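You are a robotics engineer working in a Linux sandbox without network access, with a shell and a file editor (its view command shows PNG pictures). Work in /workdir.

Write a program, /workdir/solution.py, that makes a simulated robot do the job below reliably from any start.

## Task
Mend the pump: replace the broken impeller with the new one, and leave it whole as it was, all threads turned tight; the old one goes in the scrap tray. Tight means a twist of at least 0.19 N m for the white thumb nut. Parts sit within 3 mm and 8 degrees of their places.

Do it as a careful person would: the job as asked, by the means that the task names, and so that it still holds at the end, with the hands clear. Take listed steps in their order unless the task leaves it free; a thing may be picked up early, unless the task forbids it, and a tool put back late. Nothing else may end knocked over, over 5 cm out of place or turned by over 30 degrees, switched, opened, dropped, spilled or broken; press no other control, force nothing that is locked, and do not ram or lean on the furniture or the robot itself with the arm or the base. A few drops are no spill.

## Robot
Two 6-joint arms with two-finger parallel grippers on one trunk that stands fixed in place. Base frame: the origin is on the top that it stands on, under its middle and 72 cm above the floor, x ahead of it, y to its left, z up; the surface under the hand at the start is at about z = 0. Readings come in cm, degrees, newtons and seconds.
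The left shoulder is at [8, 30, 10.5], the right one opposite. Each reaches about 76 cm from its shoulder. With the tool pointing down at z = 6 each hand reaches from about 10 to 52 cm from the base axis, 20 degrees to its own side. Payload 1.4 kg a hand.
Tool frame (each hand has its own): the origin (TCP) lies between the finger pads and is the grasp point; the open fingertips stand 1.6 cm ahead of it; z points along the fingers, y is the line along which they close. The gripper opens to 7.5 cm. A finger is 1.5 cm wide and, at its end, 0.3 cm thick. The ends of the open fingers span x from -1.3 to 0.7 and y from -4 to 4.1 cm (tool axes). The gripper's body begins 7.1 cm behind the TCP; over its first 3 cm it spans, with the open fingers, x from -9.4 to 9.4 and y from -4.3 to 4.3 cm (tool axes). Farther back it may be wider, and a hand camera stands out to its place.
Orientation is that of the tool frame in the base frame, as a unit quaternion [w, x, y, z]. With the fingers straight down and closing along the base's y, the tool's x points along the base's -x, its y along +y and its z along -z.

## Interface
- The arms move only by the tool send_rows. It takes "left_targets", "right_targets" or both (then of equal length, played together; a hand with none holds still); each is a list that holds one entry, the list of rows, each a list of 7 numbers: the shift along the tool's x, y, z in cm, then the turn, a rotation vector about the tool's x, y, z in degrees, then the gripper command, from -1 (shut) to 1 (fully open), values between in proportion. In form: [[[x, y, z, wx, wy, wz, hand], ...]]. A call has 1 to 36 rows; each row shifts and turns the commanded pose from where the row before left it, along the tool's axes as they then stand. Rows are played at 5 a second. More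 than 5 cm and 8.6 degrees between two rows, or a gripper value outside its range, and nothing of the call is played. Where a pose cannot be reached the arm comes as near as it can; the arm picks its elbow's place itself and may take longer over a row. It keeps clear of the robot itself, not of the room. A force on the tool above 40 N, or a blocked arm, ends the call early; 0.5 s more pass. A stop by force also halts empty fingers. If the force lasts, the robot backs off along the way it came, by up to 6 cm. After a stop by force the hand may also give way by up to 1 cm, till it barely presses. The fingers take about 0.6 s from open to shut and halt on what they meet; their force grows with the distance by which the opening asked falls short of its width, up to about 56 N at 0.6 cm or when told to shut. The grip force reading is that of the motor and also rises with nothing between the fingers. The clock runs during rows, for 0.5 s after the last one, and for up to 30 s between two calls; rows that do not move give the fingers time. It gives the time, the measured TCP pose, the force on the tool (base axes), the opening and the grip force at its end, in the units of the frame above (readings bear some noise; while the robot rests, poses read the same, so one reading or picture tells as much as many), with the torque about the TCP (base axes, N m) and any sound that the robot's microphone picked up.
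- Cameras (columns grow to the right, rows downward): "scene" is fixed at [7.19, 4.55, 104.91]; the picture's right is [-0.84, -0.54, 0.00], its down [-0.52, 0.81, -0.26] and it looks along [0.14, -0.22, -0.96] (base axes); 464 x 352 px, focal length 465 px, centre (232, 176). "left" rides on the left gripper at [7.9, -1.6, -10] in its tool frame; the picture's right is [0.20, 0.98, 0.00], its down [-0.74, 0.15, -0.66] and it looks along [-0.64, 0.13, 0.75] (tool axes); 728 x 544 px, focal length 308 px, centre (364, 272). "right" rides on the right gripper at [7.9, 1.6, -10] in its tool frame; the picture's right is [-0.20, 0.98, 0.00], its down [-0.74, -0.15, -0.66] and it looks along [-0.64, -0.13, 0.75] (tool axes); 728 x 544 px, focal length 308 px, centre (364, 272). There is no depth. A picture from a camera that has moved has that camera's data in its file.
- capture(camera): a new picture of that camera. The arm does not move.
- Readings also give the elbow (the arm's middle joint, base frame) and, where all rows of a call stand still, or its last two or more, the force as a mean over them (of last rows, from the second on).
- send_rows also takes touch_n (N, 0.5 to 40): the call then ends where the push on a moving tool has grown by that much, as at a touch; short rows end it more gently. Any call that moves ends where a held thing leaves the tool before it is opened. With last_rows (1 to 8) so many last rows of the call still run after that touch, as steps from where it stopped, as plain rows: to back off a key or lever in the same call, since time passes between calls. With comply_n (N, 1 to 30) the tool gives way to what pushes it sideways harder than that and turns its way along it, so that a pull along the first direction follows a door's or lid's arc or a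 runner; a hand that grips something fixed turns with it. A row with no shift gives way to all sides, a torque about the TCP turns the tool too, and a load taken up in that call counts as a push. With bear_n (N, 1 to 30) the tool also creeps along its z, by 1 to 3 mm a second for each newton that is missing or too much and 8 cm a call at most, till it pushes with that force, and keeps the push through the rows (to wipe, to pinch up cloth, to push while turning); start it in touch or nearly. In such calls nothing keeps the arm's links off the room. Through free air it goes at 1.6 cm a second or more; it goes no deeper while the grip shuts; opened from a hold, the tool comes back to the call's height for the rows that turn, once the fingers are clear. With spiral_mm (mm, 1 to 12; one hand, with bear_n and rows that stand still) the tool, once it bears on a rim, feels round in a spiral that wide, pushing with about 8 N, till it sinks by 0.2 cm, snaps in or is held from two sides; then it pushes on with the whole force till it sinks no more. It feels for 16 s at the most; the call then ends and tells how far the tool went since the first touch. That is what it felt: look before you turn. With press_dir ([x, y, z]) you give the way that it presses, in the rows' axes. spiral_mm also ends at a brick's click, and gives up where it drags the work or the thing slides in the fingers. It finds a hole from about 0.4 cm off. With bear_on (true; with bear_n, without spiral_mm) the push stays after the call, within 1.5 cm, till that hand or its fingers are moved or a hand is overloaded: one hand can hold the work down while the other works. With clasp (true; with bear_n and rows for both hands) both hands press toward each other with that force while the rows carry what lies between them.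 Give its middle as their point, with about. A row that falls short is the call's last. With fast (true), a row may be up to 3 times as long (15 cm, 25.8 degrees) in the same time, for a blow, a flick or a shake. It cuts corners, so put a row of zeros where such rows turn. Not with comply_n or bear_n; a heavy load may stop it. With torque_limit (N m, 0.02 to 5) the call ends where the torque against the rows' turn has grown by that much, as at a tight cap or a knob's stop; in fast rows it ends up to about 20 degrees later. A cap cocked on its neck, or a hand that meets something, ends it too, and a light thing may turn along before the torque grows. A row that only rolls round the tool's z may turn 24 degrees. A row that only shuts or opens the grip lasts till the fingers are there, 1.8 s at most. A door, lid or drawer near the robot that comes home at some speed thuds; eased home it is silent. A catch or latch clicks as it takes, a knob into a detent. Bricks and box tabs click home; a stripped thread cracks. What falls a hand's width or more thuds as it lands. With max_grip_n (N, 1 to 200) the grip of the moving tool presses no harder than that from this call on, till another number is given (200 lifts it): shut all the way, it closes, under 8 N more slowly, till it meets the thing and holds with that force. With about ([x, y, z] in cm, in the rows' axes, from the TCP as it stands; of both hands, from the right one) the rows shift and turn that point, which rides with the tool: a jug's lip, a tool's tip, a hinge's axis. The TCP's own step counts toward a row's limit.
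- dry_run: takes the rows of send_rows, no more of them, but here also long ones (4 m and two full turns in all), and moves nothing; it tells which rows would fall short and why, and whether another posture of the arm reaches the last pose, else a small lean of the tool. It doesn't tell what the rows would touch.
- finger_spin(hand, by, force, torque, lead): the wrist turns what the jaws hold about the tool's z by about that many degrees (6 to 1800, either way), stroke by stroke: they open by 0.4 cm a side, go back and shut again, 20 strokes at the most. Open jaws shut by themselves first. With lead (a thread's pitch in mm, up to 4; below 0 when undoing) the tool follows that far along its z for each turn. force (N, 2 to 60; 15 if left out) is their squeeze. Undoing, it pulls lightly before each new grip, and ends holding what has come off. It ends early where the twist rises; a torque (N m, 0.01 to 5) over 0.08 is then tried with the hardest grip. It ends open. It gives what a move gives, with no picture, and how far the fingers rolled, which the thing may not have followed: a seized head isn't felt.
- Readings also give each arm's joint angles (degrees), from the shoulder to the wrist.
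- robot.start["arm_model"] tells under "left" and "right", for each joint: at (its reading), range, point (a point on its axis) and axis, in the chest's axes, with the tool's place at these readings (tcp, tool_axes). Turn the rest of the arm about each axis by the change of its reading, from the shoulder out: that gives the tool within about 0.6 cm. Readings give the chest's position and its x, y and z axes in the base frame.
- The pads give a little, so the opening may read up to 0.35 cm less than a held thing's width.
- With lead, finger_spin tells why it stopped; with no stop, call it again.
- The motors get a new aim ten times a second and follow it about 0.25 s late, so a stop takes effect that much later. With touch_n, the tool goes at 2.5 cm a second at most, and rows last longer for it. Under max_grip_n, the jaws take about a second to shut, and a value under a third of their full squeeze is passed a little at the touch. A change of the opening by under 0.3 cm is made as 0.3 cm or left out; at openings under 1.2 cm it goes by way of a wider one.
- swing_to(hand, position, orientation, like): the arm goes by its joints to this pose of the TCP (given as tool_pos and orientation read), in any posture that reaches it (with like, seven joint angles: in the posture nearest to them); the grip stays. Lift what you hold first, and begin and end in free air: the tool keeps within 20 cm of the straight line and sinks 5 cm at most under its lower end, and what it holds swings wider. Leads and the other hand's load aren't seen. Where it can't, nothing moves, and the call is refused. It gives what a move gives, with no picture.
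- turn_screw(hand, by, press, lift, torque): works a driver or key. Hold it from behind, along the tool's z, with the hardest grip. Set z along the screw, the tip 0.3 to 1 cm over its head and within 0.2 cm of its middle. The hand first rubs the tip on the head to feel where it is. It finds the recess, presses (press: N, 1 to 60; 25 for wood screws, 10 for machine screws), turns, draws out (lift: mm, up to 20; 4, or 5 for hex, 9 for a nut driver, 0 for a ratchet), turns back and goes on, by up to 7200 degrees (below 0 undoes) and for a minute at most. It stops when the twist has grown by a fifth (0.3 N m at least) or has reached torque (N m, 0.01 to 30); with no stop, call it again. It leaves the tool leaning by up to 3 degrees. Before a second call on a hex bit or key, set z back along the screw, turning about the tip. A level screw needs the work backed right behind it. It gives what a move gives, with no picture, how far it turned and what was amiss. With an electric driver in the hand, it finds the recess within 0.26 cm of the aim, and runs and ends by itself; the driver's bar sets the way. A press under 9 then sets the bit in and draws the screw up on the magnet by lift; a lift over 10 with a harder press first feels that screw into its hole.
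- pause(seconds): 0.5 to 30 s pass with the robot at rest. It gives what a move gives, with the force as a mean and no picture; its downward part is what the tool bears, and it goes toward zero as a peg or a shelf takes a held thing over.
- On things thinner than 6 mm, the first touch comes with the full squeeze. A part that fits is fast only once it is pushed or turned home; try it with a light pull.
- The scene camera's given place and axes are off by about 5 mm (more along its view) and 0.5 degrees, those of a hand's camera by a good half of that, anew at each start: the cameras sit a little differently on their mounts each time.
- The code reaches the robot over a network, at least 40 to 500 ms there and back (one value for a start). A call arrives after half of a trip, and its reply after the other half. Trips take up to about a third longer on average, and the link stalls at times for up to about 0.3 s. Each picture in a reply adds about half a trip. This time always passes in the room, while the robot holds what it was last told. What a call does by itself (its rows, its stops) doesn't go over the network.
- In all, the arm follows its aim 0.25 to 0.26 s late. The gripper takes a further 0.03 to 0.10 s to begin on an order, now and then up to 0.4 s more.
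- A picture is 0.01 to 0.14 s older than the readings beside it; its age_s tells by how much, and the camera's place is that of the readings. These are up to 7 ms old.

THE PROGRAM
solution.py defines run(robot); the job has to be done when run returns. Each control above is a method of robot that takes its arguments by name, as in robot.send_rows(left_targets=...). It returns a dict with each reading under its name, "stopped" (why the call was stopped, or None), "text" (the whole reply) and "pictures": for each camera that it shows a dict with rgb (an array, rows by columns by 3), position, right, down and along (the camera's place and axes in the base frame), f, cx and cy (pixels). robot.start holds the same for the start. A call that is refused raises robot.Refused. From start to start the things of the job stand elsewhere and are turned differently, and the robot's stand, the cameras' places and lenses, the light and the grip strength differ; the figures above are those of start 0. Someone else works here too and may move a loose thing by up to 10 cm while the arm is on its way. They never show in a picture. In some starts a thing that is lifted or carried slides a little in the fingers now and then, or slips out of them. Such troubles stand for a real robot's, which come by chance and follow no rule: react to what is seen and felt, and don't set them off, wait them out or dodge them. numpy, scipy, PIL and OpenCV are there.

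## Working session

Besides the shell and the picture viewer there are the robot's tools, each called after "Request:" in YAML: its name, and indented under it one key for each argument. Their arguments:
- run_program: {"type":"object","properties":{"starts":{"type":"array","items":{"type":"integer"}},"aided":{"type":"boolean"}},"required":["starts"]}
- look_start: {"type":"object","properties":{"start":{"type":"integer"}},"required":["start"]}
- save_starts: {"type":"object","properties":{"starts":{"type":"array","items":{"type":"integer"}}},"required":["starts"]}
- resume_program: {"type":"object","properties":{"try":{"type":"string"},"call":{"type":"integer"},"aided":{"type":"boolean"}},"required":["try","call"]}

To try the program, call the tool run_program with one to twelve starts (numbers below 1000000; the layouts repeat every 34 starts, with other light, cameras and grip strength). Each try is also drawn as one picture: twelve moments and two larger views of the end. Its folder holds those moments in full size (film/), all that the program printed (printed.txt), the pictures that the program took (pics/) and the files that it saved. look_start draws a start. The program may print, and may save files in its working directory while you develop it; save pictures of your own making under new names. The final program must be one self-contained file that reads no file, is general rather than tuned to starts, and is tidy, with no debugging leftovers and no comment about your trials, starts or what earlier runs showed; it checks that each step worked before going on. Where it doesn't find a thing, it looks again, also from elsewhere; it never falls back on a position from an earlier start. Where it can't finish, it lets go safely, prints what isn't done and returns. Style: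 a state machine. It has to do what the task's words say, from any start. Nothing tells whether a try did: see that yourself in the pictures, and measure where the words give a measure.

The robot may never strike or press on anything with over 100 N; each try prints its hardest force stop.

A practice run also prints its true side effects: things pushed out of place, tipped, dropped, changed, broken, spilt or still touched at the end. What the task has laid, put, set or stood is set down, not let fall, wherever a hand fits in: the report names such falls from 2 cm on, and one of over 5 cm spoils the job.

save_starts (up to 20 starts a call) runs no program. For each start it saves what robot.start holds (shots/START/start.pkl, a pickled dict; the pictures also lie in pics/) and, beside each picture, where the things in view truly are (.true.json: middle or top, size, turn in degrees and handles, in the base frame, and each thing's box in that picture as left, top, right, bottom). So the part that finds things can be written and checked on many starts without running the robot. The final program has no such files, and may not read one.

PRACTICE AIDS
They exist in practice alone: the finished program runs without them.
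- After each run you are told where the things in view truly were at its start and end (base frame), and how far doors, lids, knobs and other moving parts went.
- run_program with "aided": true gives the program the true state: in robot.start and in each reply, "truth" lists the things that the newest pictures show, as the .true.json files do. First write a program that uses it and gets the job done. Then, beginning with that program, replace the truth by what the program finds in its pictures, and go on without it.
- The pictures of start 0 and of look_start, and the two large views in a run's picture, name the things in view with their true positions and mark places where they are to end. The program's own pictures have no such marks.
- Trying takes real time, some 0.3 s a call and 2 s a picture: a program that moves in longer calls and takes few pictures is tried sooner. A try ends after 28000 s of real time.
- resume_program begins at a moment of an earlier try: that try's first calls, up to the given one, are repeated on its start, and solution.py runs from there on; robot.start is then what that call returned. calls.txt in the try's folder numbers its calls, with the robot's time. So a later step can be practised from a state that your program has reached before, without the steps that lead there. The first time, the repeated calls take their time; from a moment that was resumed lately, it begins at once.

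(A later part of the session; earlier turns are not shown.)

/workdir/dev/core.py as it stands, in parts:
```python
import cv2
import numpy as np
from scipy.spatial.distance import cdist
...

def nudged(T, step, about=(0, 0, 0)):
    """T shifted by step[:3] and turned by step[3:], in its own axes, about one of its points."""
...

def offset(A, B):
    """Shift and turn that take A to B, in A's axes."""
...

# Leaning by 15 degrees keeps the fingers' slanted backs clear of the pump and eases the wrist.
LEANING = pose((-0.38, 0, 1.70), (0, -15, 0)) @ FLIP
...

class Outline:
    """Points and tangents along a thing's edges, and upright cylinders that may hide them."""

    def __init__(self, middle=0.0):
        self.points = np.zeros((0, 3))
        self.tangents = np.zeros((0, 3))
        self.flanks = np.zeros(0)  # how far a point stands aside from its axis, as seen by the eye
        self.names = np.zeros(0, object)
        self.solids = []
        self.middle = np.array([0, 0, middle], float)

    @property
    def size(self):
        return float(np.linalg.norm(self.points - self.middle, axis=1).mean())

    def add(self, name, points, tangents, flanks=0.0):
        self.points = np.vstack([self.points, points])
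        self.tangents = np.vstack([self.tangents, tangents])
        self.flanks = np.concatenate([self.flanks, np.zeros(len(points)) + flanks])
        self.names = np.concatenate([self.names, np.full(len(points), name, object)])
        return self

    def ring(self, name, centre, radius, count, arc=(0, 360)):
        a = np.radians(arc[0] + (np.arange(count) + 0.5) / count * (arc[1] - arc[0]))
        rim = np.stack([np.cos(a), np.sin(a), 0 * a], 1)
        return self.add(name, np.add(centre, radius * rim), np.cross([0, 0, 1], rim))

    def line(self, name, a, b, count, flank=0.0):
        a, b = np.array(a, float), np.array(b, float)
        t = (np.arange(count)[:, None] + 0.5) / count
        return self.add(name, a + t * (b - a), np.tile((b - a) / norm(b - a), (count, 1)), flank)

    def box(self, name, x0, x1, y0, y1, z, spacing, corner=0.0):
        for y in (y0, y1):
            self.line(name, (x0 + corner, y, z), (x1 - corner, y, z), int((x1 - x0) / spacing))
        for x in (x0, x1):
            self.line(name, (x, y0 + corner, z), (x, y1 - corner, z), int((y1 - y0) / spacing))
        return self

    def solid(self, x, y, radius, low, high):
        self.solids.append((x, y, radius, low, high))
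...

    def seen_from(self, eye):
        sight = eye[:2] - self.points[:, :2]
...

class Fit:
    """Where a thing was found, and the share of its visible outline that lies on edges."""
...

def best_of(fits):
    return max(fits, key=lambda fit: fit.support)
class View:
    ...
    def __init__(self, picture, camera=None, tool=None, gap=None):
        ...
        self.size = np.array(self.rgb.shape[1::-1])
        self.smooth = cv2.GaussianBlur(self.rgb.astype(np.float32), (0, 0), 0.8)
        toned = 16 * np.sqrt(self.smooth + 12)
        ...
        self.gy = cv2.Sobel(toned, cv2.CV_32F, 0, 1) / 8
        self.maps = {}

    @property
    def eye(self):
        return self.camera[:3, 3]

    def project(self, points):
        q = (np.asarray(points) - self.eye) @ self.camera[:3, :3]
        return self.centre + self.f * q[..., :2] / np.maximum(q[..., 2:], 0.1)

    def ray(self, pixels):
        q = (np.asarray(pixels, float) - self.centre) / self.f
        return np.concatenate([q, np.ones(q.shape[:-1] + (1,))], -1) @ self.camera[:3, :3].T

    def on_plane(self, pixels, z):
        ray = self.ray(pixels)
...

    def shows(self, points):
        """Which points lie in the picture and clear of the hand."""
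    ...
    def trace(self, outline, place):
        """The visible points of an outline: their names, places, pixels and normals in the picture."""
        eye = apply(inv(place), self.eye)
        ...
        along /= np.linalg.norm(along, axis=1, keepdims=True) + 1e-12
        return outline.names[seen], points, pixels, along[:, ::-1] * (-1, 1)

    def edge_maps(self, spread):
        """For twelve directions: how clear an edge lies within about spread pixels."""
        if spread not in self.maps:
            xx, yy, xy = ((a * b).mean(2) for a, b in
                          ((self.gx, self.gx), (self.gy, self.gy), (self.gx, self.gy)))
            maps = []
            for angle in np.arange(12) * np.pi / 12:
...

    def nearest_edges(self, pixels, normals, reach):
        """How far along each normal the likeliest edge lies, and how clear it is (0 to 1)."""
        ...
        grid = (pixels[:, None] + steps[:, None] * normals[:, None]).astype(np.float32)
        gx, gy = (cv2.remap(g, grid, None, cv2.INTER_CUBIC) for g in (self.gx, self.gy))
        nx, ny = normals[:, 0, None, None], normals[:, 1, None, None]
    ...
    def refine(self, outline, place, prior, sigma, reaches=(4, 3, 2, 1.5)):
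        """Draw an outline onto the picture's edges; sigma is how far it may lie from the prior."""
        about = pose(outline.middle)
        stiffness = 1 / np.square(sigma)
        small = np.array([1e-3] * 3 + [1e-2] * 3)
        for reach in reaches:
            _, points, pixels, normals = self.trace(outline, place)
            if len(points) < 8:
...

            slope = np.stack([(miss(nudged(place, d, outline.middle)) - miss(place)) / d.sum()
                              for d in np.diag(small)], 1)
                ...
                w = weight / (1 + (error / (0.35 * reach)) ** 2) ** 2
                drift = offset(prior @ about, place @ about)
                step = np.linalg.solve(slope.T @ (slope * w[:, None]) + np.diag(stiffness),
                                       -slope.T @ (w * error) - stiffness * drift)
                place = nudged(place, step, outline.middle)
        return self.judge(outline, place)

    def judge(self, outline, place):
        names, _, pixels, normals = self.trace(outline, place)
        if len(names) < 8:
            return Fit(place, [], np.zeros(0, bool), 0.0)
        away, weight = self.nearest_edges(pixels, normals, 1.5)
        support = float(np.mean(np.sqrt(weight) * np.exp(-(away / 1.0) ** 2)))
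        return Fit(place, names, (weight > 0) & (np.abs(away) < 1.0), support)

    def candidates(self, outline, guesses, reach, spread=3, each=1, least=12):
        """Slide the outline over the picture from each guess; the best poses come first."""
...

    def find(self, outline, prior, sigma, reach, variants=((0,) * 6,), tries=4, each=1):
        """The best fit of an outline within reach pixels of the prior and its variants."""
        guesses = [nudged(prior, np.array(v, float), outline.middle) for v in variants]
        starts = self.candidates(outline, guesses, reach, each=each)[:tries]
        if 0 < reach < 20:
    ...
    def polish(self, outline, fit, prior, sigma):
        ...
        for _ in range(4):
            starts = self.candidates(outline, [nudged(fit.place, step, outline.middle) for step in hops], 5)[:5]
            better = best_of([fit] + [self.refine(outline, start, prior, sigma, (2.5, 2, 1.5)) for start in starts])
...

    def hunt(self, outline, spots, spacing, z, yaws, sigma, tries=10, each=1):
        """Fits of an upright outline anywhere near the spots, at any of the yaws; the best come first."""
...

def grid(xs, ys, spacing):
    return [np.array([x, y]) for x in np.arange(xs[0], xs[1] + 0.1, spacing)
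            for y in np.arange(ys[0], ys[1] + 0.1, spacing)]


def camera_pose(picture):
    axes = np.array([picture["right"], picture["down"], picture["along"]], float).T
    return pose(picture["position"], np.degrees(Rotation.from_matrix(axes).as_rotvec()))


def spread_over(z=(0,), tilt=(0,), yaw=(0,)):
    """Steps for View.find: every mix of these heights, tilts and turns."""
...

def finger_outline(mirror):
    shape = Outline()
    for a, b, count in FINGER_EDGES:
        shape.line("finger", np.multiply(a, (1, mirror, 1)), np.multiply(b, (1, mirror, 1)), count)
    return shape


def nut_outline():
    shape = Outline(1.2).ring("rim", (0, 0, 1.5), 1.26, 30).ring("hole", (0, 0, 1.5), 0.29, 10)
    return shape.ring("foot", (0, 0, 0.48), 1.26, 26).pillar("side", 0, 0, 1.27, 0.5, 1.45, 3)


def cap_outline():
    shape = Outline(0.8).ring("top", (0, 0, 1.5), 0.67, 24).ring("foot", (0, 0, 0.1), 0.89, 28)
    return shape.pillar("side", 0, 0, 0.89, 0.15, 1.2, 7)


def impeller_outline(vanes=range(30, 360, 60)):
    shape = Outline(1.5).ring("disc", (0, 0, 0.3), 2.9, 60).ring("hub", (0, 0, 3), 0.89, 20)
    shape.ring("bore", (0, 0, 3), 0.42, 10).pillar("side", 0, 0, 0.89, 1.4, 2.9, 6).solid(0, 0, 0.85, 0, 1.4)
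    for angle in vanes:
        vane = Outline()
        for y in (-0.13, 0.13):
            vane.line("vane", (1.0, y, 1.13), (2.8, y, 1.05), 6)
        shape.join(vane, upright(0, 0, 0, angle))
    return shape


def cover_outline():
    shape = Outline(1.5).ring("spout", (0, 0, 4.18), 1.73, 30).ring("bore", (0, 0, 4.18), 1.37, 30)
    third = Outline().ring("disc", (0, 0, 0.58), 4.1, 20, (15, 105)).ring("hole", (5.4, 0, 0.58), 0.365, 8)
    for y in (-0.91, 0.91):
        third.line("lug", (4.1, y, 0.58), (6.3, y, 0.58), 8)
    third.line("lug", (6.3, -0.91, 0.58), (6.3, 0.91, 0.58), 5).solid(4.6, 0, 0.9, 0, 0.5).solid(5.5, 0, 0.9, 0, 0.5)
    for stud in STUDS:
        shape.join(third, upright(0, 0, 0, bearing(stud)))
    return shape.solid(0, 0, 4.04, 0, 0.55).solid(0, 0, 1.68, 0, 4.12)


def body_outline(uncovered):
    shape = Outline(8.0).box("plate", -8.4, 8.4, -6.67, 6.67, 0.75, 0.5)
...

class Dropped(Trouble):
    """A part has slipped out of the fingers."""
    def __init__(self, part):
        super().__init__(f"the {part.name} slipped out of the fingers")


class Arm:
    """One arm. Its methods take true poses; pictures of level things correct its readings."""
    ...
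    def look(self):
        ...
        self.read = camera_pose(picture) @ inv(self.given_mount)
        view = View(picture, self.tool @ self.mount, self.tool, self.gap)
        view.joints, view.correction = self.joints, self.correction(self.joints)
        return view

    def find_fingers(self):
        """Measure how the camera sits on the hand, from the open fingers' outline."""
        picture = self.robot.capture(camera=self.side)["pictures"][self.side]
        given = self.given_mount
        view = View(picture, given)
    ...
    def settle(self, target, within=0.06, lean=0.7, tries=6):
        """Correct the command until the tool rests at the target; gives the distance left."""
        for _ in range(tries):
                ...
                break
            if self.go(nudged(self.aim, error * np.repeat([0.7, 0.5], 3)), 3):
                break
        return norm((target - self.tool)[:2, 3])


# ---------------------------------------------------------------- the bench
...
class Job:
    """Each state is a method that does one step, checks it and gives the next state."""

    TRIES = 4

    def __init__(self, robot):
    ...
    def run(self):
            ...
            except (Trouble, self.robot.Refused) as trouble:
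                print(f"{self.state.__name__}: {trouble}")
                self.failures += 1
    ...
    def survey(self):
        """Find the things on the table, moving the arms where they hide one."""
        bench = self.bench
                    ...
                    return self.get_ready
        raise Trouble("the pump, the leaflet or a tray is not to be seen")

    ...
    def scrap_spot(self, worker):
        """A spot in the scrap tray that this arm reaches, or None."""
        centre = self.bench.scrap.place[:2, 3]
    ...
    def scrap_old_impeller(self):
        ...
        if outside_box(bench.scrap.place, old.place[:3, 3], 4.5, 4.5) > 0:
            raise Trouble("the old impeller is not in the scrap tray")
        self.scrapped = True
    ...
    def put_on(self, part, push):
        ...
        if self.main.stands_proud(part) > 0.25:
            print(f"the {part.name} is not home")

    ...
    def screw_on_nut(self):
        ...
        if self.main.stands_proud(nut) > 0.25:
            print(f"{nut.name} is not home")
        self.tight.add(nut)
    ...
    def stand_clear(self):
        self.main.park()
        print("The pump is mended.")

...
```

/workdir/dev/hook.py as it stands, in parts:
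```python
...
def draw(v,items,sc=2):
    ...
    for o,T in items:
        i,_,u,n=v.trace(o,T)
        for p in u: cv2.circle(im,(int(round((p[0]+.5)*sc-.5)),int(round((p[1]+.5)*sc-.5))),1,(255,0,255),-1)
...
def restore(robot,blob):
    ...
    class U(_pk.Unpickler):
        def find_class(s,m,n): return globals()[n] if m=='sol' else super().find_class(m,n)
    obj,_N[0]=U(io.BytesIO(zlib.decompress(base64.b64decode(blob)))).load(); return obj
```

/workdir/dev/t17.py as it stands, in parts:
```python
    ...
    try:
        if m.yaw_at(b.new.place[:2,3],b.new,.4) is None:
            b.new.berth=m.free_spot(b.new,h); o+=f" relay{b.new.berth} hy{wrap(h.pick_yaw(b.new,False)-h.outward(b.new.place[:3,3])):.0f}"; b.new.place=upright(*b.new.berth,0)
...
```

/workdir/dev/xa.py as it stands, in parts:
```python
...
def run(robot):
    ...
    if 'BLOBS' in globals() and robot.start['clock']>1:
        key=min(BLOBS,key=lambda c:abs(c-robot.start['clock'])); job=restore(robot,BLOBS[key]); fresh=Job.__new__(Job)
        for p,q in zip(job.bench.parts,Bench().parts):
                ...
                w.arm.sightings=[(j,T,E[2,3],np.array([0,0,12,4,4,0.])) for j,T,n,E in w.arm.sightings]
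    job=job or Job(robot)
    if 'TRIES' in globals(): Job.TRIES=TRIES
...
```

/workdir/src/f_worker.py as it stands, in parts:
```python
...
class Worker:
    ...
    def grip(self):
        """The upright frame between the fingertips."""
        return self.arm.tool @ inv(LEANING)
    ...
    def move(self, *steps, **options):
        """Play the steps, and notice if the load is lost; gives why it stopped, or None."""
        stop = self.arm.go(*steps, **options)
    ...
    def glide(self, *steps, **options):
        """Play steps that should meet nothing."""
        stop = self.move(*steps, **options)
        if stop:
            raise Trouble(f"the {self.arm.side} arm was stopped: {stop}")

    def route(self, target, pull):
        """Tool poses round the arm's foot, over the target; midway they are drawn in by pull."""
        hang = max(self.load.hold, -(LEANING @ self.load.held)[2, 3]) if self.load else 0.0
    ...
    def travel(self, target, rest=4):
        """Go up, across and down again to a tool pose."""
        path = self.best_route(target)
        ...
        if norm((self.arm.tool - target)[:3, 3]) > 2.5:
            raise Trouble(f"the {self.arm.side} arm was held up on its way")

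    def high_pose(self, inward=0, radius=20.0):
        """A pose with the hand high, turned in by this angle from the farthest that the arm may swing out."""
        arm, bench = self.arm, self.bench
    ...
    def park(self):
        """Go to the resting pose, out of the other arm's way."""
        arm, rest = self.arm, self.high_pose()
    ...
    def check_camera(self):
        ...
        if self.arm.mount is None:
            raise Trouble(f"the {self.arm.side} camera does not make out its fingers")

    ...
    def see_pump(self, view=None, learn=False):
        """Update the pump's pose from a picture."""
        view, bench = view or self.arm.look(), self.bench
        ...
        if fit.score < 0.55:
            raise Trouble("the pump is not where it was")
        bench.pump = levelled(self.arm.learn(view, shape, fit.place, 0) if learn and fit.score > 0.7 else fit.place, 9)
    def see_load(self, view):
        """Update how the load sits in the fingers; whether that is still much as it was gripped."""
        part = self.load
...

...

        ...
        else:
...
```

```bash
cd /workdir && cp -r src old/src_run018 && cat > /tmp/e1.py <<'E'
import sys; sys.path.insert(0,'dev')
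from ed import *
sub('a_geometry','import cv2\n','from functools import cached_property\n\nimport cv2\n')
cut('a_geometry','def nudged(','def offset(','''def displaced(T, step, about):
    """T shifted by step[:3] and turned by step[3:], in the base's axes, about one of its own points."""
    point = apply(T, about)
    return pose(point + step[:3], step[3:]) @ pose(-point) @ T


def displacement(A, B, about):
    """The step by which A is displaced to B."""
    return np.concatenate([apply(B, about) - apply(A, about), turn_of(B @ inv(A))])


''')
cut('a_geometry','# Leaning by 15',None,'''def leaning(lean):
    """The tool leaning out by this angle, with its pads round the z axis and its tips at z = 0."""
    c, s = polar(1, lean)
    return pose((-0.1 * c - 1.1 * s, 0, 1.6 * c + max(0.6 * s, -0.45 * s)), (0, -lean, 0)) @ FLIP


def gripping(x, y, z, yaw, lean=15):
    """A tool pose with the pads round the upright line (x, y) and the tips at height z.

    The usual lean keeps the fingers' slanted backs clear of the pump and eases the wrist.
    """
    return upright(x, y, z, yaw) @ leaning(lean)


LEANING = gripping(0, 0, 0, 0)


''')
# ---- vision
cut('b_vision','        self.smooth = cv2.Gaussian','    @property\n    def eye','''        self.maps = {}

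    @cached_property
    def smooth(self):
        return cv2.GaussianBlur(self.rgb.astype(np.float32), (0, 0), 0.8)

    @cached_property
    def slopes(self):
        toned = 16 * np.sqrt(self.smooth + 12)
        return cv2.Sobel(toned, cv2.CV_32F, 1, 0) / 8, cv2.Sobel(toned, cv2.CV_32F, 0, 1) / 8

''')
cut('b_vision','    def on_plane(','    def shows(','')
sub('b_vision','''            xx, yy, xy = ((a * b).mean(2) for a, b in
                          ((self.gx, self.gx), (self.gy, self.gy), (self.gx, self.gy)))
''','''            gx, gy = self.slopes
            xx, yy, xy = (gx * gx).mean(2), (gy * gy).mean(2), (gx * gy).mean(2)
''')
sub('b_vision','for g in (self.gx, self.gy))','for g in self.slopes)')
sub('b_vision','        about = pose(outline.middle)\n','')
sub('b_vision','miss(nudged(place, d, outline.middle))','miss(displaced(place, d, outline.middle))')
sub('b_vision','drift = offset(prior @ about, place @ about)','drift = displacement(prior, place, outline.middle)')
sub('b_vision','place = nudged(place, step, outline.middle)','place = displaced(place, step, outline.middle)')
sub('b_vision','[nudged(prior, np.array(v, float), outline.middle) for v in variants]','[displaced(prior, np.array(v, float), outline.middle) for v in variants]')
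sub('b_vision','[nudged(fit.place, step, outline.middle) for step in hops]','[displaced(fit.place, step, outline.middle) for step in hops]')
cut('b_vision','    def hunt(','def grid(','''    def hunt(self, outline, spots, spacing, attitudes, sigma, tries=10):
        """Fits of an outline anywhere near the spots, in any of the attitudes; the best come first."""
        guesses = [shifted(attitude, spot) for spot in spots for attitude in attitudes]
        reach = min(0.6 * spacing * self.f / min(norm(self.eye - spot) for spot in spots), 60)
        starts = self.candidates(outline, guesses, reach, 0.4 * len(outline.points))[:tries]
        return sorted((self.refine(outline, start, start, sigma) for start in starts), key=lambda fit: -fit.support)


''')
cut('b_vision','    def candidates(','    def find(','''    def candidates(self, outline, guesses, reach, least=12):
        """Slide the outline over the picture from each guess; the best poses come first."""
        reach, stride = int(reach), 2 if reach > 20 else 1
        maps = np.pad(self.edge_maps, ((0, 0), (reach, reach), (reach, reach)))
        found = []
        for guess in guesses:
            _, pixels, normals = self.trace(outline, guess)
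            if len(pixels) < 12:
                continue
            bins = np.round(np.arctan2(normals[:, 1], normals[:, 0]) * 12 / np.pi).astype(int) % 12
            total = sum(maps[k, y:y + 2 * reach + 1:stride, x:x + 2 * reach + 1:stride]
                        for k, (x, y) in zip(bins, np.round(pixels).astype(int))) / max(len(pixels), least)
            row, column = np.unravel_index(total.argmax(), total.shape)
            middle = apply(guess, outline.middle)
            ray = self.ray(self.project(middle) + stride * np.array([column, row]) - reach)
            moved = self.eye + ray * (middle - self.eye)[2] / min(ray[2], -1e-3)
            found.append((float(total[row, column]), shifted(guess, moved - middle)))
        return [place for _, place in sorted(found, key=lambda item: -item[0])]

''')
cut('b_vision','    def edge_maps(','    def nearest_edges(','''    @cached_property
    def edge_maps(self):
        """For twelve directions: how clear an edge lies within a pixel or two."""
        gx, gy = self.slopes
        xx, yy, xy = (gx * gx).mean(2), (gy * gy).mean(2), (gx * gy).mean(2)
        maps = []
        for angle in range(0, 180, 15):
            c, s = polar(1, angle).astype(np.float32)
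            across = np.maximum(c * c * xx + 2 * c * s * xy + s * s * yy, 0)
            edge = np.maximum(np.sqrt(across) - 1.5 * np.sqrt(np.maximum(xx + yy - across, 0)), 0)
            edge = cv2.dilate(edge / (edge + 3.5), np.ones((3, 3), np.uint8))
            maps.append(cv2.GaussianBlur(edge, (0, 0), 1.5))
        return np.array(maps)

''')
sub('b_vision','        self.maps = {}\n','')
sub('b_vision','tries=4, each=1):','tries=4):')
sub('b_vision','reach, each=each)[:tries]','reach)[:tries]')
sub('b_vision','their names, places, pixels and normals','their places, pixels and normals')
sub('b_vision','return outline.names[seen], points, pixels,','return points, pixels,')
sub('b_vision','_, points, pixels, normals = self.trace(outline, place)','points, pixels, normals = self.trace(outline, place)')
cut('b_vision','    def judge(','    def candidates(','''    def judge(self, outline, place):
        _, pixels, normals = self.trace(outline, place)
        if len(pixels) < 8:
            return Fit(place, 0, 0.0, 0.0)
        away, weight = self.nearest_edges(pixels, normals, 1.5)
        score = float(np.mean((weight > 0) & (np.abs(away) < 1.0)))
        return Fit(place, len(pixels), score, float(np.mean(np.sqrt(weight) * np.exp(-away ** 2))))

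''')
cut('b_vision','class Fit:','def best_of','''class Fit(NamedTuple):
    place: np.ndarray
    count: int      # of the outline's points that are in view
    score: float    # the share of them that lie on edges
    support: float  # the same, weighted by how near and clear the edges are


''')
sub('a_geometry','from functools import cached_property\n','from functools import cached_property\nfrom typing import NamedTuple\n')
cut('b_vision','def grid(','def camera_pose','''def grid(xs, ys, spacing):
    """Points on the table."""
    return [np.array([x, y, 0.0]) for x in np.arange(xs[0], xs[1] + 0.1, spacing)
            for y in np.arange(ys[0], ys[1] + 0.1, spacing)]


def turned(yaws):
    return [upright(0, 0, 0, yaw) for yaw in yaws]


''')
cut('b_vision','class Outline:','    def seen_from','''class Outline:
    """Points and tangents along a thing's edges, and upright cylinders that may hide them."""

    def __init__(self, middle=0.0):
        self.points = np.zeros((0, 3))
        self.tangents = np.zeros((0, 3))
        self.flanks = np.zeros(0)  # how far a point stands aside from its axis, as seen by the eye
        self.solids = []
        self.middle = np.array([0, 0, middle], float)

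    @property
    def size(self):
        return float(np.linalg.norm(self.points - self.middle, axis=1).mean())

    def add(self, points, tangents, flanks=0.0):
        self.points = np.vstack([self.points, points])
        self.tangents = np.vstack([self.tangents, tangents])
        self.flanks = np.concatenate([self.flanks, np.zeros(len(points)) + flanks])
        return self

    def ring(self, centre, radius, count, arc=(0, 360)):
        a = np.radians(arc[0] + (np.arange(count) + 0.5) / count * (arc[1] - arc[0]))
        rim = np.stack([np.cos(a), np.sin(a), 0 * a], 1)
        return self.add(np.add(centre, radius * rim), np.cross([0, 0, 1], rim))

    def line(self, a, b, count, flank=0.0):
        a, b = np.array(a, float), np.array(b, float)
        t = (np.arange(count)[:, None] + 0.5) / count
        return self.add(a + t * (b - a), np.tile((b - a) / norm(b - a), (count, 1)), flank)

    def box(self, x0, x1, y0, y1, z, spacing, corner=0.0):
        for y in (y0, y1):
            self.line((x0 + corner, y, z), (x1 - corner, y, z), int((x1 - x0) / spacing))
        for x in (x0, x1):
            self.line((x, y0 + corner, z), (x, y1 - corner, z), int((y1 - y0) / spacing))
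        return self

    def solid(self, x, y, radius, low, high):
        self.solids.append((x, y, radius, low, high))
        return self

    def pillar(self, x, y, radius, low, high, count):
        """An upright cylinder and its two flanks."""
        for flank in (-radius, radius):
            self.line((x, y, low), (x, y, high), count, flank)
        return self.solid(x, y, radius - 0.04, low, high)

    def join(self, other, place, edges=True):
        if edges:
            self.add(apply(place, other.points), other.tangents @ place[:3, :3].T, other.flanks)
        for x, y, radius, low, high in other.solids:
            x, y, z = apply(place, (x, y, 0))
            self.solid(x, y, radius, low + z, high + z)
        return self

''')
cut('c_shapes','def finger_outline',None,'''def finger_outline(mirror):
    shape = Outline()
    for a, b, count in FINGER_EDGES:
        shape.line(np.multiply(a, (1, mirror, 1)), np.multiply(b, (1, mirror, 1)), count)
    return shape


def nut_outline():
    shape = Outline(1.0).ring((0, 0, 1.5), 1.26, 30).ring((0, 0, 1.5), 0.29, 10)  # top and hole
    shape.ring((0, 0, 0.48), 1.26, 26).pillar(0, 0, 1.27, 0.5, 1.45, 3)  # grip
    return shape.ring((0, 0, 0), 0.65, 16).ring((0, 0, 0), 0.29, 10).pillar(0, 0, 0.65, 0.04, 0.45, 2)  # neck


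def cap_outline():
    shape = Outline(0.8).ring((0, 0, 1.5), 0.67, 24).ring((0, 0, 0.1), 0.89, 28).ring((0, 0, 0), 0.3, 12)
    return shape.pillar(0, 0, 0.89, 0.15, 1.2, 7).solid(0, 0, 0.6, 0.03, 1.46)


def impeller_outline(vanes):
    shape = Outline(1.5).ring((0, 0, 0.3), 2.9, 60).solid(0, 0, 0.85, 0, 1.4)  # disc
    shape.ring((0, 0, 3), 0.89, 20).ring((0, 0, 3), 0.42, 10).pillar(0, 0, 0.89, 1.4, 2.9, 6)  # hub
    vane = Outline()
    for y in (-0.13, 0.13):
        vane.line((1.0, y, 1.13), (2.8, y, 1.05), 6)
    for place in turned(vanes):
        shape.join(vane, place)
    return shape


def cover_outline():
    shape = Outline(1.5).ring((0, 0, 4.18), 1.73, 30).ring((0, 0, 4.18), 1.37, 30)  # spout
    third = Outline().ring((0, 0, 0.58), 4.1, 20, (15, 105)).ring((5.4, 0, 0.58), 0.365, 8)  # rim and lug
    for y in (-0.91, 0.91):
        third.line((4.1, y, 0.58), (6.3, y, 0.58), 8)
    third.line((6.3, -0.91, 0.58), (6.3, 0.91, 0.58), 5).solid(4.6, 0, 0.9, 0, 0.5).solid(5.5, 0, 0.9, 0, 0.5)
    for place in turned(map(bearing, STUDS)):
        shape.join(third, place)
    return shape.solid(0, 0, 4.04, 0, 0.55).solid(0, 0, 1.68, 0, 4.12)


def body_outline(uncovered):
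    shape = Outline(8.0).box(-8.4, 8.4, -6.67, 6.67, 0.75, 0.5)  # base plate
    third = Outline().solid(5.3, 0, 0.95, 6.6, 7.75)
    if uncovered:  # the housing's rim, its lugs and their studs
        z = 7.82
        shape.ring((0, 0, z), 3.5, 54)
        third.ring((0, 0, z), 4.06, 14, (19, 101)).pillar(5.4, 0, 0.3, 8.0, 8.9, 3)
        for way in (-1, 1):
            third.line((4, 1.15 * way, z), (5.78, 0.87 * way, z), 7)
            third.line((5.78, 0.87 * way, z), (6.27, 0.38 * way, z), 2)
        third.line((6.27, -0.38, z), (6.27, 0.38, z), 2)
    for place in turned(map(bearing, STUDS)):
        shape.join(third, place)
    return shape.solid(0, 0, 3.95, 5, 7.75).solid(4.5, 0, 3.2, 0, 5).solid(0, 0, 0.4, 7, 10.3)


def tray_outline(height):
    return Outline(height).box(-6.95, 6.95, -6.95, 6.95, height, 0.4, corner=1.2)


def leaflet_outline():
    """The leaflet stands on its lower edge, along y, and leans away along x."""
    sheet = Outline().line((0, -21, 0), (0, 21, 0), 70).line((29.7, -21, 0), (29.7, 21, 0), 20)
    for y in (-21, 21):
        sheet.line((0, y, 0), (29.7, y, 0), 24)
    sheet.box(1.5, 11.8, -19.7, -6.9, 0, 0.6)  # a dark panel printed on it
    return Outline().join(sheet, pose((0, 0, 0.2), (0, -62, 0)))


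''')
# ---- arm
cut('d_arm','class Dropped','class Arm:','''class Moved(Trouble):
    """The pump or a tray is not where it was."""


''')
sub('d_arm','if self.go(nudged(self.aim, error * np.repeat([0.7, 0.5], 3)), 3):','if self.go(self.aim @ pose(0.7 * error[:3], 0.5 * error[3:]), 3):')
sub('d_arm','''        view = View(picture, self.tool @ self.mount, self.tool, self.gap)
        view.joints, view.correction = self.joints, self.correction(self.joints)
        return view
''','''        view = View(picture, self.tool @ self.mount, self.tool, self.gap)
        view.joints, view.correction = self.joints, self.correction(self.joints)
        return view

    def prospect(self, tool):
        """What a picture would take in from this tool pose."""
        return View(self.robot.start["pictures"][self.side], tool @ self.mount, tool, 7.5)
''')
sub('d_arm','''rests at the target; gives the distance left."""''','''rests at the target."""''')
sub('d_arm','''                break
        return norm((target - self.tool)[:2, 3])
''','''                break
''')
E
python3 /tmp/e1.py && sed -i 's/i,_,u,n=v.trace(o,T)/_,u,n=v.trace(o,T)/' dev/hook.py
cat > src/e_bench.py <<'E'
# ---------------------------------------------------------------- the bench

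class Part:
    """A loose part: its looks, how it is gripped and fitted, and where it is."""

    def __init__(self, name, outline, seat, radius, height, width, hold, entry, period, yaws=(0,), tilts=(), warmth=0):
        self.name, self.outline = name, outline
        self.seat = seat      # its pose in the pump
        self.radius, self.height = radius, height
        self.width = width    # of the piece that the fingers grip
        self.hold = hold      # the height of the fingertips over its foot
        self.entry = entry    # how far over its seat it meets its stud or shaft
        self.period = period  # the turn after which it fits again
        self.yaws = yaws      # the turns at which it looks different
        self.tilts = tilts    # those at which it may come to rest after a fall
        self.warmth = warmth  # of its colour: more (1) or less (-1) than the table's, or no telling (0)
        self.small = radius < 2
        self.fitted = True
        self.undone = 0.0     # how far a nut is turned off its seat
        self.berth = None     # the spot on the table that is kept free for it
        self.place = None     # its pose while it lies on the bench
        self.lost = False     # it is not at that place, and has to be looked for
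        self.fallen = False   # it may lie there any way up
        self.gripped = None   # its pose in the tool's axes as it was gripped,
        self.held = None      # and as it was last seen there

    @property
    def spot(self):
        return apply(self.place, self.outline.middle)[:2]

    def lowest(self, place):
        return float(min(apply(place, self.outline.points)[:, 2].min(), place[2, 3]))

    def attitudes(self):
        """The poses in which it may lie on a floor, with its middle over the origin."""
        turns = turned(yaw_of(self.place) + yaw for yaw in self.yaws)
        for tilt in self.tilts:
            turns += [turn @ pose(turn=(0, tilt, 0)) for turn in turned(range(0, 360, 20 if tilt < 180 else 360))]
        places = [turn @ pose(-self.outline.middle) for turn in turns]
        return [shifted(place, (0, 0, -self.lowest(place))) for place in places]

    def grasp(self, yaw, lift=0.0):
        """The tool pose at which it is gripped where it stands, or this far over that."""
        return self.place @ gripping(0, 0, self.hold + lift, yaw - yaw_of(self.place))


class Tray:
    """A square tray, known by its colour."""

    FLOOR = 0.4

    def __init__(self, name, height, coloured):
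        self.name, self.height, self.coloured = name, height, coloured
        self.outline = tray_outline(height)
        self.place = None

    def find(self, view):
        """Look for the tray in a picture of the whole table; whether it was found."""
        spots = np.stack(np.meshgrid(np.arange(0, 55, 0.5), np.arange(-62, 62, 0.5), [1.0]), -1)[:, :, 0]
        share = cv2.blur(self.coloured(*view.hues(spots).transpose(2, 0, 1)).astype(np.float32), (25, 25))
        spot = spots.reshape(-1, 3)[share.argmax()] * (1, 1, 0)
        fit = view.hunt(self.outline, [spot], 8, turned(range(0, 90, 6)), (1, 1, 0.2, 0.3, 0.3, 4), 6)[0]
        log(self.name, (round(share.max(), 2), round(fit.score, 2), f6(fit.place)))
        found = share.max() > 0.45 and fit.score > 0.6 and norm(fit.place[:3, 3] - spot) < 5
        if found:
            self.place = upright(*fit.place[:2, 3], 0, yaw_of(fit.place))
        return found

    def surrounds(self, view, spot):
        """Whether the picture shows the tray's colour on all sides of a spot."""
        points = np.array([(*(spot + polar(4.2, angle)), self.FLOOR) for angle in range(0, 360, 5)])
        points = points[view.shows(points)]
        share = self.coloured(*view.hues(points).T).mean() if len(points) > 10 else 0.0
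        log("tray share", (len(points), round(share, 2)))
        return share > 0.75


def is_red(red, blue):
    return (red > 0.28) & (red + blue > 0.2)


def is_blue(red, blue):
    return (blue > 0.03) & (blue - red > 0.13)


def hand_points():
    """Points on the outside of the hand, its camera and its wrist, in the tool's axes."""
    body = [(x, y, -7.1) for x in np.linspace(-9.4, 3, 5) for y in (-4.5, 0, 4.5)]
    camera = [(x, y, z) for x, z in ((6, -8), (9.5, -8.4), (11, -10.5), (8, -13)) for y in (-3.7, 0, 3.7)]
    wrist = [(-9, y, -14) for y in (-4, 0, 4)]
    return np.array(body + camera + wrist, float)


def finger_points(gap):
    """Points on the fingers at this opening, in the tool's axes."""
    return np.array([(x, side * (gap / 2 + y), z) for z, thick in ((1.6, 0.35), (0.5, 0.6), (-1, 0.9), (-3.5, 1.9))
                     for x in np.linspace(0.95 * z - 2.1, 0.6, 3) for y in (0, thick) for side in (-1, 1)])


class Bench:
    """What stands on the table, and the room that it leaves for a hand."""

    HAND = hand_points()

    def __init__(self):
        self.pump = self.leaflet = None
        self.scrap = Tray("scrap tray", 2.5, is_red)
        self.spares = Tray("spares tray", 1.2, is_blue)
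        self.nuts = [Part(f"thumb nut {k + 1}", nut_outline(), upright(*stud, NUT_SEAT), radius=1.3, height=1.5,
                          width=2.4, hold=0.3, entry=0.8, period=30, tilts=(38, 90, 180), warmth=-1)
                     for k, stud in enumerate(STUDS)]
        self.cover = Part("cover", cover_outline(), upright(0, 0, COVER_SEAT), radius=6.4, height=4.2,
                          width=3.4, hold=1.3, entry=1.4, period=360, yaws=range(-60, 60, 5))
        self.cap = Part("cap", cap_outline(), upright(0, 0, CAP_SEAT), radius=0.9, height=1.5,
                        width=1.6, hold=0.3, entry=0.8, period=360, tilts=(90, 180), warmth=1)
        self.old, self.new = (Part(name, impeller_outline(vanes), upright(0, 0, IMPELLER_SEAT), radius=2.9, height=3.0,
                                   width=1.65, hold=1.6, entry=3.8, period=60, yaws=yaws)
                              for name, vanes, yaws in (("old impeller", (), (0,)),
                                                        ("new impeller", range(30, 360, 60), range(-30, 30, 10))))
        self.new.fitted = False
        self.parts = [*self.nuts, self.cover, self.cap, self.old, self.new]

    # ---- looks

    def pump_outline(self):
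        shape = body_outline(not self.cover.fitted)
        for part in self.parts:
            if part.fitted:
                shape.join(part.outline, part.seat, edges=part is self.cover or part in self.nuts)
        return shape

    def find_pump(self, view):
        """Look for the pump in a picture of the whole table; whether it was found."""
        fits = view.hunt(self.pump_outline(), grid((12, 44), (-32, 32), 8), 8, turned(range(0, 360, 10)),
                         (1, 1, 0.5, 0.7, 0.7, 4), 12)
        log("scene pump", [(round(fit.score, 2), f6(fit.place)) for fit in fits[:1]])
        found = bool(fits) and fits[0].score > 0.55
        if found:
            self.pump = upright(*fits[0].place[:2, 3], 0, yaw_of(fits[0].place))
        return found

    def find_leaflet(self, view):
        fits = view.hunt(leaflet_outline(), grid((38, 62), (-30, 30), 6), 6, turned(range(-24, 25, 3)),
                         (1, 1, 0.3, 0.5, 0.5, 3), 8)
        log("scene leaflet", [(round(fit.score, 2), f6(fit.place)) for fit in fits[:1]])
        found = bool(fits) and fits[0].score > 0.5
        if found:
            self.leaflet = upright(*fits[0].place[:2, 3], 0, yaw_of(fits[0].place))
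        return found

    def is_part(self, view, part, fit):
        """Whether a fit is a good one of this part, rather than of another or of the table's grain."""
        middle = apply(fit.place, part.outline.middle)
        places = [(p, self.pump @ p.seat if p.fitted else p.place) for p in self.parts if p is not part and not p.lost]
        if any(place is not None and norm(apply(place, p.outline.middle) - middle) < 1.5 for p, place in places):
            return False
        if fit.score < 0.55 or fit.count < 0.3 * len(part.outline.points):
            return False
        table = np.array([s for s in grid((2, 50), (-56, 56), 4) if self.elbow_room(s[:2]) > 0.5])
        table = table[view.shows(table)]
        if not part.warmth or len(table) < 3:
            return True
        inner = middle + [(*polar(0.5 * part.radius, angle), 0) for angle in range(0, 360, 20)]
        own, wood = (np.median(view.hues(points) @ (1, -1)) for points in (inner, table))
        log("  warmth", (round(float(own), 2), round(float(wood), 2)))
        return part.warmth * (own - wood) > 0.15

    # ---- room

    @property
    def shelf(self):
        """The near corner of the shelf that overhangs the table to the left of the job's things."""
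        marks = ((self.leaflet, (-22.6, 36.5)), (self.spares.place, (0.7, 9.5)), (self.scrap.place, (1.5, 63.5)))
        corners = [place[:2, 3] + step for place, step in marks if place is not None]
        return np.array([*np.mean(corners, 0), 33.0]) if corners else None

    def shelf_room(self, links):
        return float(np.linalg.norm(np.maximum(self.shelf - links, 0), axis=1).min())

    def headroom(self, tool):
        """How far the hand's body stays from the table, the pump, the leaflet, the mast and the arms' feet."""
        points = apply(tool, self.HAND)
        pump = self.pump[:2, 3]
        towers = [((0, 0), 2.2, 100), ((0, 0), 5, 8), ((6, -30), 5, 14), ((6, 30), 5, 14),
                  (pump, 2.0, 12.1), (pump, 6.8, 10), (pump, 8.8, 7.5), (pump, 999, 0)]
        x, y, z = apply(inv(self.leaflet), points).T
        leaflet = np.maximum(0.47 * z - 0.88 * x, np.abs(y) - 21) - 0.5
        return float(min(clear_of(towers, points).min(), leaflet.min()))

    def snags(self, points, ignore):
        """How many of these points come close to anything that stands on the table."""
        solids = self.pump_outline().solid(0, -5, 1.3, 6, 8).solids
        towers = [(apply(self.pump, (x, y, 0))[:2], radius, top) for x, y, radius, _, top in solids] + [((0, 0), 5, 8)]
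        for part in self.parts:
            if part is not ignore and part.place is not None:
                towers += [(part.spot, part.radius, part.place[2, 3] + 1.3), (part.spot, part.width / 2, part.height)]
        close = clear_of(towers, points) < 0.2
        close |= (outside_box(self.pump, points, 8.4, 6.67) < 0.3) & (points[:, 2] < 0.9)
        for tray in (self.scrap, self.spares):
            close |= (np.abs(outside_box(tray.place, points, 6.8, 6.8)) < 0.7) & (points[:, 2] < tray.height + 0.2)
        return int(close.sum())

    def elbow_room(self, spot, ignore=None):
        """How far a spot on the table lies from everything that stands there or is to lie there."""
        boxes = [(self.leaflet @ pose((10, 0, 0)), 10, 21), (self.pump, 8.5, 7.5), (self.scrap.place, 7, 7),
                 (self.spares.place, 7, 7), (pose((6, -30, 0)), 6, 11), (pose((6, 30, 0)), 6, 11)]
        gaps = [norm(spot) - 6] + [outside_box(place, (*spot, 0), *halves) for place, *halves in boxes]
        for part in self.parts:
            taken = part.berth if part.place is None else part.spot
            if taken is not None and part is not ignore:
                gaps.append(norm(spot - taken) - part.radius)
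        return float(min(gaps))

    def floor(self, spot):
        """The height of what a part lies on at this spot."""
        point = (*spot[:2], 0)
        in_pump = apply(inv(self.pump), point)[:2]
        if min(norm(in_pump - stud) for stud in STUDS) < 0.6:
            return NUT_SEAT + 0.6
        if norm(in_pump) < 4:
            return NUT_SEAT if self.cover.fitted else IMPELLER_SEAT + 0.7 * (self.old.fitted or self.new.fitted)
        if any(outside_box(tray.place, point, 6.7, 6.7) < 0 for tray in (self.scrap, self.spares)):
            return Tray.FLOOR
        return 0.75 if outside_box(self.pump, point, 8.4, 6.67) < 0 else 0.0

    def passing_height(self, spot):
        """The height at which fingertips, or the foot of what they hold, pass over a spot."""
        return float(np.interp(norm(spot - self.pump[:2, 3]), (13, 19), (self.ceiling, 6.0)))

    @property
    def ceiling(self):
        return 13.5 if self.cover.fitted else 13.0


def clear_of(towers, points):
    """How far each point lies from the nearest of these upright cylinders (foot, radius, top)."""
    return np.min([np.maximum(np.linalg.norm(points[:, :2] - foot, axis=1) - radius, points[:, 2] - top)
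                   for foot, radius, top in towers], 0)


def outside_box(place, points, half_x, half_y):
    beyond = np.abs(apply(inv(place), points))[..., :2] - (half_x, half_y)
    return np.linalg.norm(np.maximum(beyond, 0), axis=-1) + np.minimum(beyond.max(-1), 0)


def levelled(place, height):
    """The upright pose with the same turn and the same point at this height."""
    x, y, z = apply(place, (0, 0, height))
    return upright(x, y, z - height, yaw_of(place))


E
```

```text
(no output)
```

```bash
cd /workdir && git -C /workdir status >/dev/null 2>&1; rm src/f_worker.py && cat > src/f1_mover.py <<'E'
# ---------------------------------------------------------------- getting about

class Mover:
    """An arm at the bench: it finds its way between the things there, and keeps the pump in sight."""

    ROLLS = (0, 20, -20, 40, -40, 60, -60, 80, -80, 100, -100)

    def __init__(self, arm, bench):
        self.arm, self.bench = arm, bench
        self.load = None
        self.other = None  # the other arm, which is parked while this one works
        self.parked = False
        self.waiting = np.zeros((0, 3))  # the room that this arm takes up when it is parked

    @property
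    def grip(self):
        """The upright frame between the fingertips."""
        return self.arm.tool @ inv(LEANING)

    @property
    def hang(self):
        """How far the load hangs under the fingertips."""
        return max(self.load.hold, -self.load.lowest(LEANING @ self.load.held)) if self.load else 0.0

    def outward(self, spot):
        return bearing(np.asarray(spot)[:2] - self.arm.base)

    # ---- reach

    def is_free(self, tool):
        arm, bench = self.arm, self.bench
        joints = arm.as_read(tool)[1] if bench.headroom(tool) > 1.0 else None
        if joints is None or arm.margin(joints) < 4 or bench.shelf_room(arm.links(joints)) < 6:
            return False
        return cdist(apply(tool, bench.HAND), self.other.waiting).min(initial=99) > 5

    def can_reach(self, spot, heights, yaw, lean=15):
        return all(self.is_free(gripping(*spot[:2], z, yaw, lean)) for z in heights)

    def best_yaw(self, spot, heights, rolls=ROLLS):
        yaws = (self.outward(spot) + roll for roll in rolls)
        return next((yaw for yaw in yaws if self.can_reach(spot, heights, yaw)), None)

    def heights_at(self, spot, part):
        """The least and greatest height of the fingertips as they take or leave a part at this spot."""
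        return self.bench.floor(spot) + part.hold, self.bench.passing_height(spot) + part.hold

    def reaches(self, spot, part):
        return self.best_yaw(spot, self.heights_at(spot, part)) is not None

    # ---- moving

    def move(self, *steps, **options):
        """Play the steps, and notice if the load is lost; gives why it stopped, or None."""
        self.parked = False
        stop = self.arm.go(*steps, **options)
        if self.load and self.arm.gap < self.load.width - 0.7:
            log("dropped", self.arm)
            part, self.load = self.load, None
            part.place = levelled(self.arm.tool @ part.held, 0)
            part.lost = part.fallen = True
            raise Trouble(f"the {part.name} slipped out of the fingers")
        return stop

    def glide(self, *steps, **options):
        """Play steps that should meet nothing."""
        stop = self.move(*steps, **options)
        if stop:
            raise Trouble(f"the {self.arm.side} arm was stopped: {stop}")

    def route(self, target, pull):
        """Tool poses round the arm's foot, over the target; midway they are drawn in by pull."""
        ends = []
        for grip in (self.grip, target @ inv(LEANING)):
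            out = self.outward(grip[:3, 3])
            ends.append(np.array([norm(grip[:2, 3] - self.arm.base), out, wrap(yaw_of(grip) - out), grip[2, 3]]))
        change = ends[1] - ends[0]
        length = np.hypot(abs(change[0]) + 2 * pull, np.radians(change[1]) * ends[0][0])
        path = []
        for t in np.linspace(0, 1, int(max(length / 2.5, abs(change[1] + change[2]) / 12)) + 2):
            radius, out, roll, z = ends[0] + t * change
            spot = self.arm.base + polar(radius - pull * np.sin(np.pi * t), out)
            path.append(gripping(*spot, max(z, self.bench.passing_height(spot) + self.hang), out + roll))
        return path

    def best_route(self, target):
        routes = (self.route(target, pull) for pull in (0, 3, 6, 9))
        return min(routes, key=lambda route: sum(not self.is_free(tool) for tool in route))

    def travel(self, target, rest=4):
        """Go up, across and down again to a tool pose."""
        path = self.best_route(target)
        self.glide(path[0], 1, *path[1:], 1, target, rest, shift=3.0, turn=14)
        if norm((self.arm.tool - target)[:3, 3]) > 2.5:
            raise Trouble(f"the {self.arm.side} arm was held up on its way")

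    def high_pose(self, inward=0, radius=20.0):
        """A pose with the hand high, turned in by this angle from the farthest that the arm may swing out."""
        arm, bench = self.arm, self.bench
        for azimuth in range(30, -60, -5):
            ray = [(*(arm.base + polar(r, -azimuth * arm.mirror)), 37) for r in range(0, 40, 2)]
            if bench.shelf is None or bench.shelf_room(np.array(ray)) > 9:
                break
        yaw = -max(azimuth - inward, -60) * arm.mirror
        return pointing_down(*(arm.base + polar(radius, yaw)), 15.5, yaw)

    def stand_by(self, tool):
        """Take the hand to a high pose. A hand that points ahead first swings out from under the shelf."""
        here = self.arm.tool
        if here[2, 2] > -0.6:
            foot = pose((*self.arm.base, 0))
            swing = self.outward(tool[:3, 3]) - self.outward(here[:3, 3])
            path = [foot @ turn @ inv(foot) @ here for turn in turned(np.linspace(0, swing, 9)[1:])]
        else:
            path = [shifted(here, (0, 0, max(14.5 - here[2, 3], 0)))]
        self.glide(1 if self.load else 7.5, *path, 2, tool, 4)

    def park(self):
        """Go to the resting pose, out of the other arm's way."""
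        arm, rest = self.arm, self.high_pose()
        if self.parked:
            return
        if arm.sightings:
            self.travel(rest, 2)
        else:
            self.stand_by(rest)
        self.parked = True
        self.waiting = np.vstack([arm.links(arm.joints), apply(arm.tool, self.bench.HAND), [arm.tool[:3, 3]]])

    # ---- looking

    def check_camera(self):
        for inward, radius in ((0, 24), (15, 27), (30, 24), (45, 27)):
            if self.arm.mount is None:
                self.stand_by(self.high_pose(inward, radius))
                self.arm.find_fingers()
        if self.arm.mount is None:
            raise Trouble(f"the {self.arm.side} camera does not make out its fingers")

    def loaded(self, shape, view):
        """The pump's outline with the load in front of it."""
        if self.load:
            shape.join(self.load.outline, inv(self.bench.pump) @ view.tool @ self.load.held, edges=False)
        return shape

    def calibrate(self):
        """Learn the arm's errors, and the pump's place, from three views of the pump."""
        arm, bench = self.arm, self.bench
        arm.sightings = []
        for rolls in ((0, 20, -20, 40, -40), (-70, -50, -30), (70, 50, 30)):
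            yaw = self.best_yaw(bench.pump[:2, 3], [14], rolls)
            if yaw is None:
                continue
            self.travel(gripping(*bench.pump[:2, 3], 14, yaw), 6)
            view = arm.look()
            shape = self.loaded(bench.pump_outline(), view)
            fit = view.locate(shape, bench.pump, 0.75)
            log("first", view, fit)
            if fit.score > 0.6:
                bench.pump = levelled(arm.learn(view, shape, fit.place, 0, anchored=True), 9)
        if not arm.sightings:
            raise Moved(f"the {arm.side} camera does not find the pump")

    def see_pump(self, view=None, learn=False):
        """Update the pump's pose from a picture."""
        view, bench = view or self.arm.look(), self.bench
        shape = self.loaded(bench.pump_outline(), view)
        fit = view.locate(shape, bench.pump, 0.62)
        log("pump", view, fit)
        if fit.score < 0.52:
            raise Moved("the pump is not where it was")
        place = self.arm.learn(view, shape, fit.place, 0) if learn and fit.score > 0.7 else fit.place
        bench.pump = levelled(place, 9)

    def see_load(self, view):
        """Update how the load sits in the fingers; whether that is still much as it was gripped."""
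        part = self.load
        prior = view.tool @ part.gripped
        slides = [(0, 0, z, *(view.tool[:3, 1] * angle)) for z in np.arange(part.hold - part.height, 0.5, 0.3)
                  for angle in range(-30, 31, 5)]
        firm = view.find(part.outline, prior, (0.2, 0.2, 0.06, 0.3, 0.3, 1), 10)
        loose = view.find(part.outline, prior, (1, 1, 1, 8, 8, 8), 70, slides, 12)
        change = offset(prior, loose.place)
        slid = loose.support > firm.support + 0.08 and (norm(change[:3]) > 0.5 or norm(change[3:5]) > 4)
        fit = loose if slid else firm
        log("load", view, fit)
        log("slid" if slid else "  firm", (round(firm.support, 2), round(loose.support, 2), change))
        if fit.score > 0.4:
            part.held = inv(view.tool) @ fit.place
        return fit.score > 0.4 and not slid

    def check_load(self):
        """Take a picture in which the load has to sit as it was gripped."""
        view = self.arm.look()
        if not self.see_load(view):
            raise Trouble(f"the {self.load.name} has slid in the fingers")
        return view


E
cat > src/f2_handler.py <<'E'
# ---------------------------------------------------------------- loose parts

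class Handler(Mover):
    """It also finds, picks up and sets down the parts that lie on the bench."""

    # ---- finding

    def make_out(self, view, part, spots, spacing):
        """The best fit of a part near any of the spots, whichever way it lies; None if there is none."""
        fits = [fit for tilt in (0, *part.tilts)
                for fit in view.hunt(part.outline, spots, spacing, part.attitudes(tilt), part.leeway, 12, 3)]
        if not part.small and fits and fits[0].score < 0.7:
            propped = spread_over((0.3, 0.9, 1.5), range(-20, 21, 10), (-10, 0, 10))
            fits += [view.find(part.outline, fit.place, (3, 3, 1.5, 20, 20, 10), 40, propped, 8) for fit in fits[:7:3]]
        fits.sort(key=lambda fit: -fit.support)
        log("  made out", [(round(f.support, 2), round(tilt_of(f.place)), f.place[:2, 3].round(1)) for f in fits[:6]])
        return next((fit for fit in fits if self.bench.is_part(view, part, fit)), None)

    def see_part(self, part):
        """Update the pose of a part that lies under the hand from a picture."""
        arm, bench = self.arm, self.bench
        view, floor = arm.look(), bench.floor(part.spot)
        if part.small:
            fit = view.find(part.outline, part.place, part.leeway, 50)
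        else:
            fit = view.locate(part.outline, part.place, 0.68, part.yaws if part.period < 360 else (0,))
        if not bench.is_part(view, part, fit) or (part.fallen and part.small):
            fit = self.make_out(view, part, [np.array([*part.spot, floor])], 6)
        log(part.name, view, fit)
        if fit is None:
            part.lost = part.fallen = True
            raise Trouble(f"the {part.name} is not where it was")
        part.place = fit.place
        if not part.small and tilt_of(fit.place) < (5 if arm.sightings else 9) and bench.floor(part.spot) < 1:
            part.place = levelled(arm.learn(view, part.outline, fit.place, bench.floor(part.spot)), 1.5)

    def outlooks(self, centre, spots):
        """Tool poses to search round a centre from, each with how well it shows each of the spots."""
        arm, bench = self.arm, self.bench
        solids, in_pump = bench.pump_outline().solids, inv(bench.pump)
        for radius, swing, roll, lean in product(range(16, 41, 6), range(-60, 61, 20), range(-100, 101, 50), (0, 15)):
            out = self.outward(centre) + swing
            tool = gripping(*(arm.base + polar(radius, out)), 14, out + roll, lean)
            if abs(out) < 100 and self.is_free(tool):
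                view = arm.prospect(tool)
                hidden = behind_cylinders(apply(in_pump, spots + (0, 0, 0.5)), apply(in_pump, view.eye), solids)
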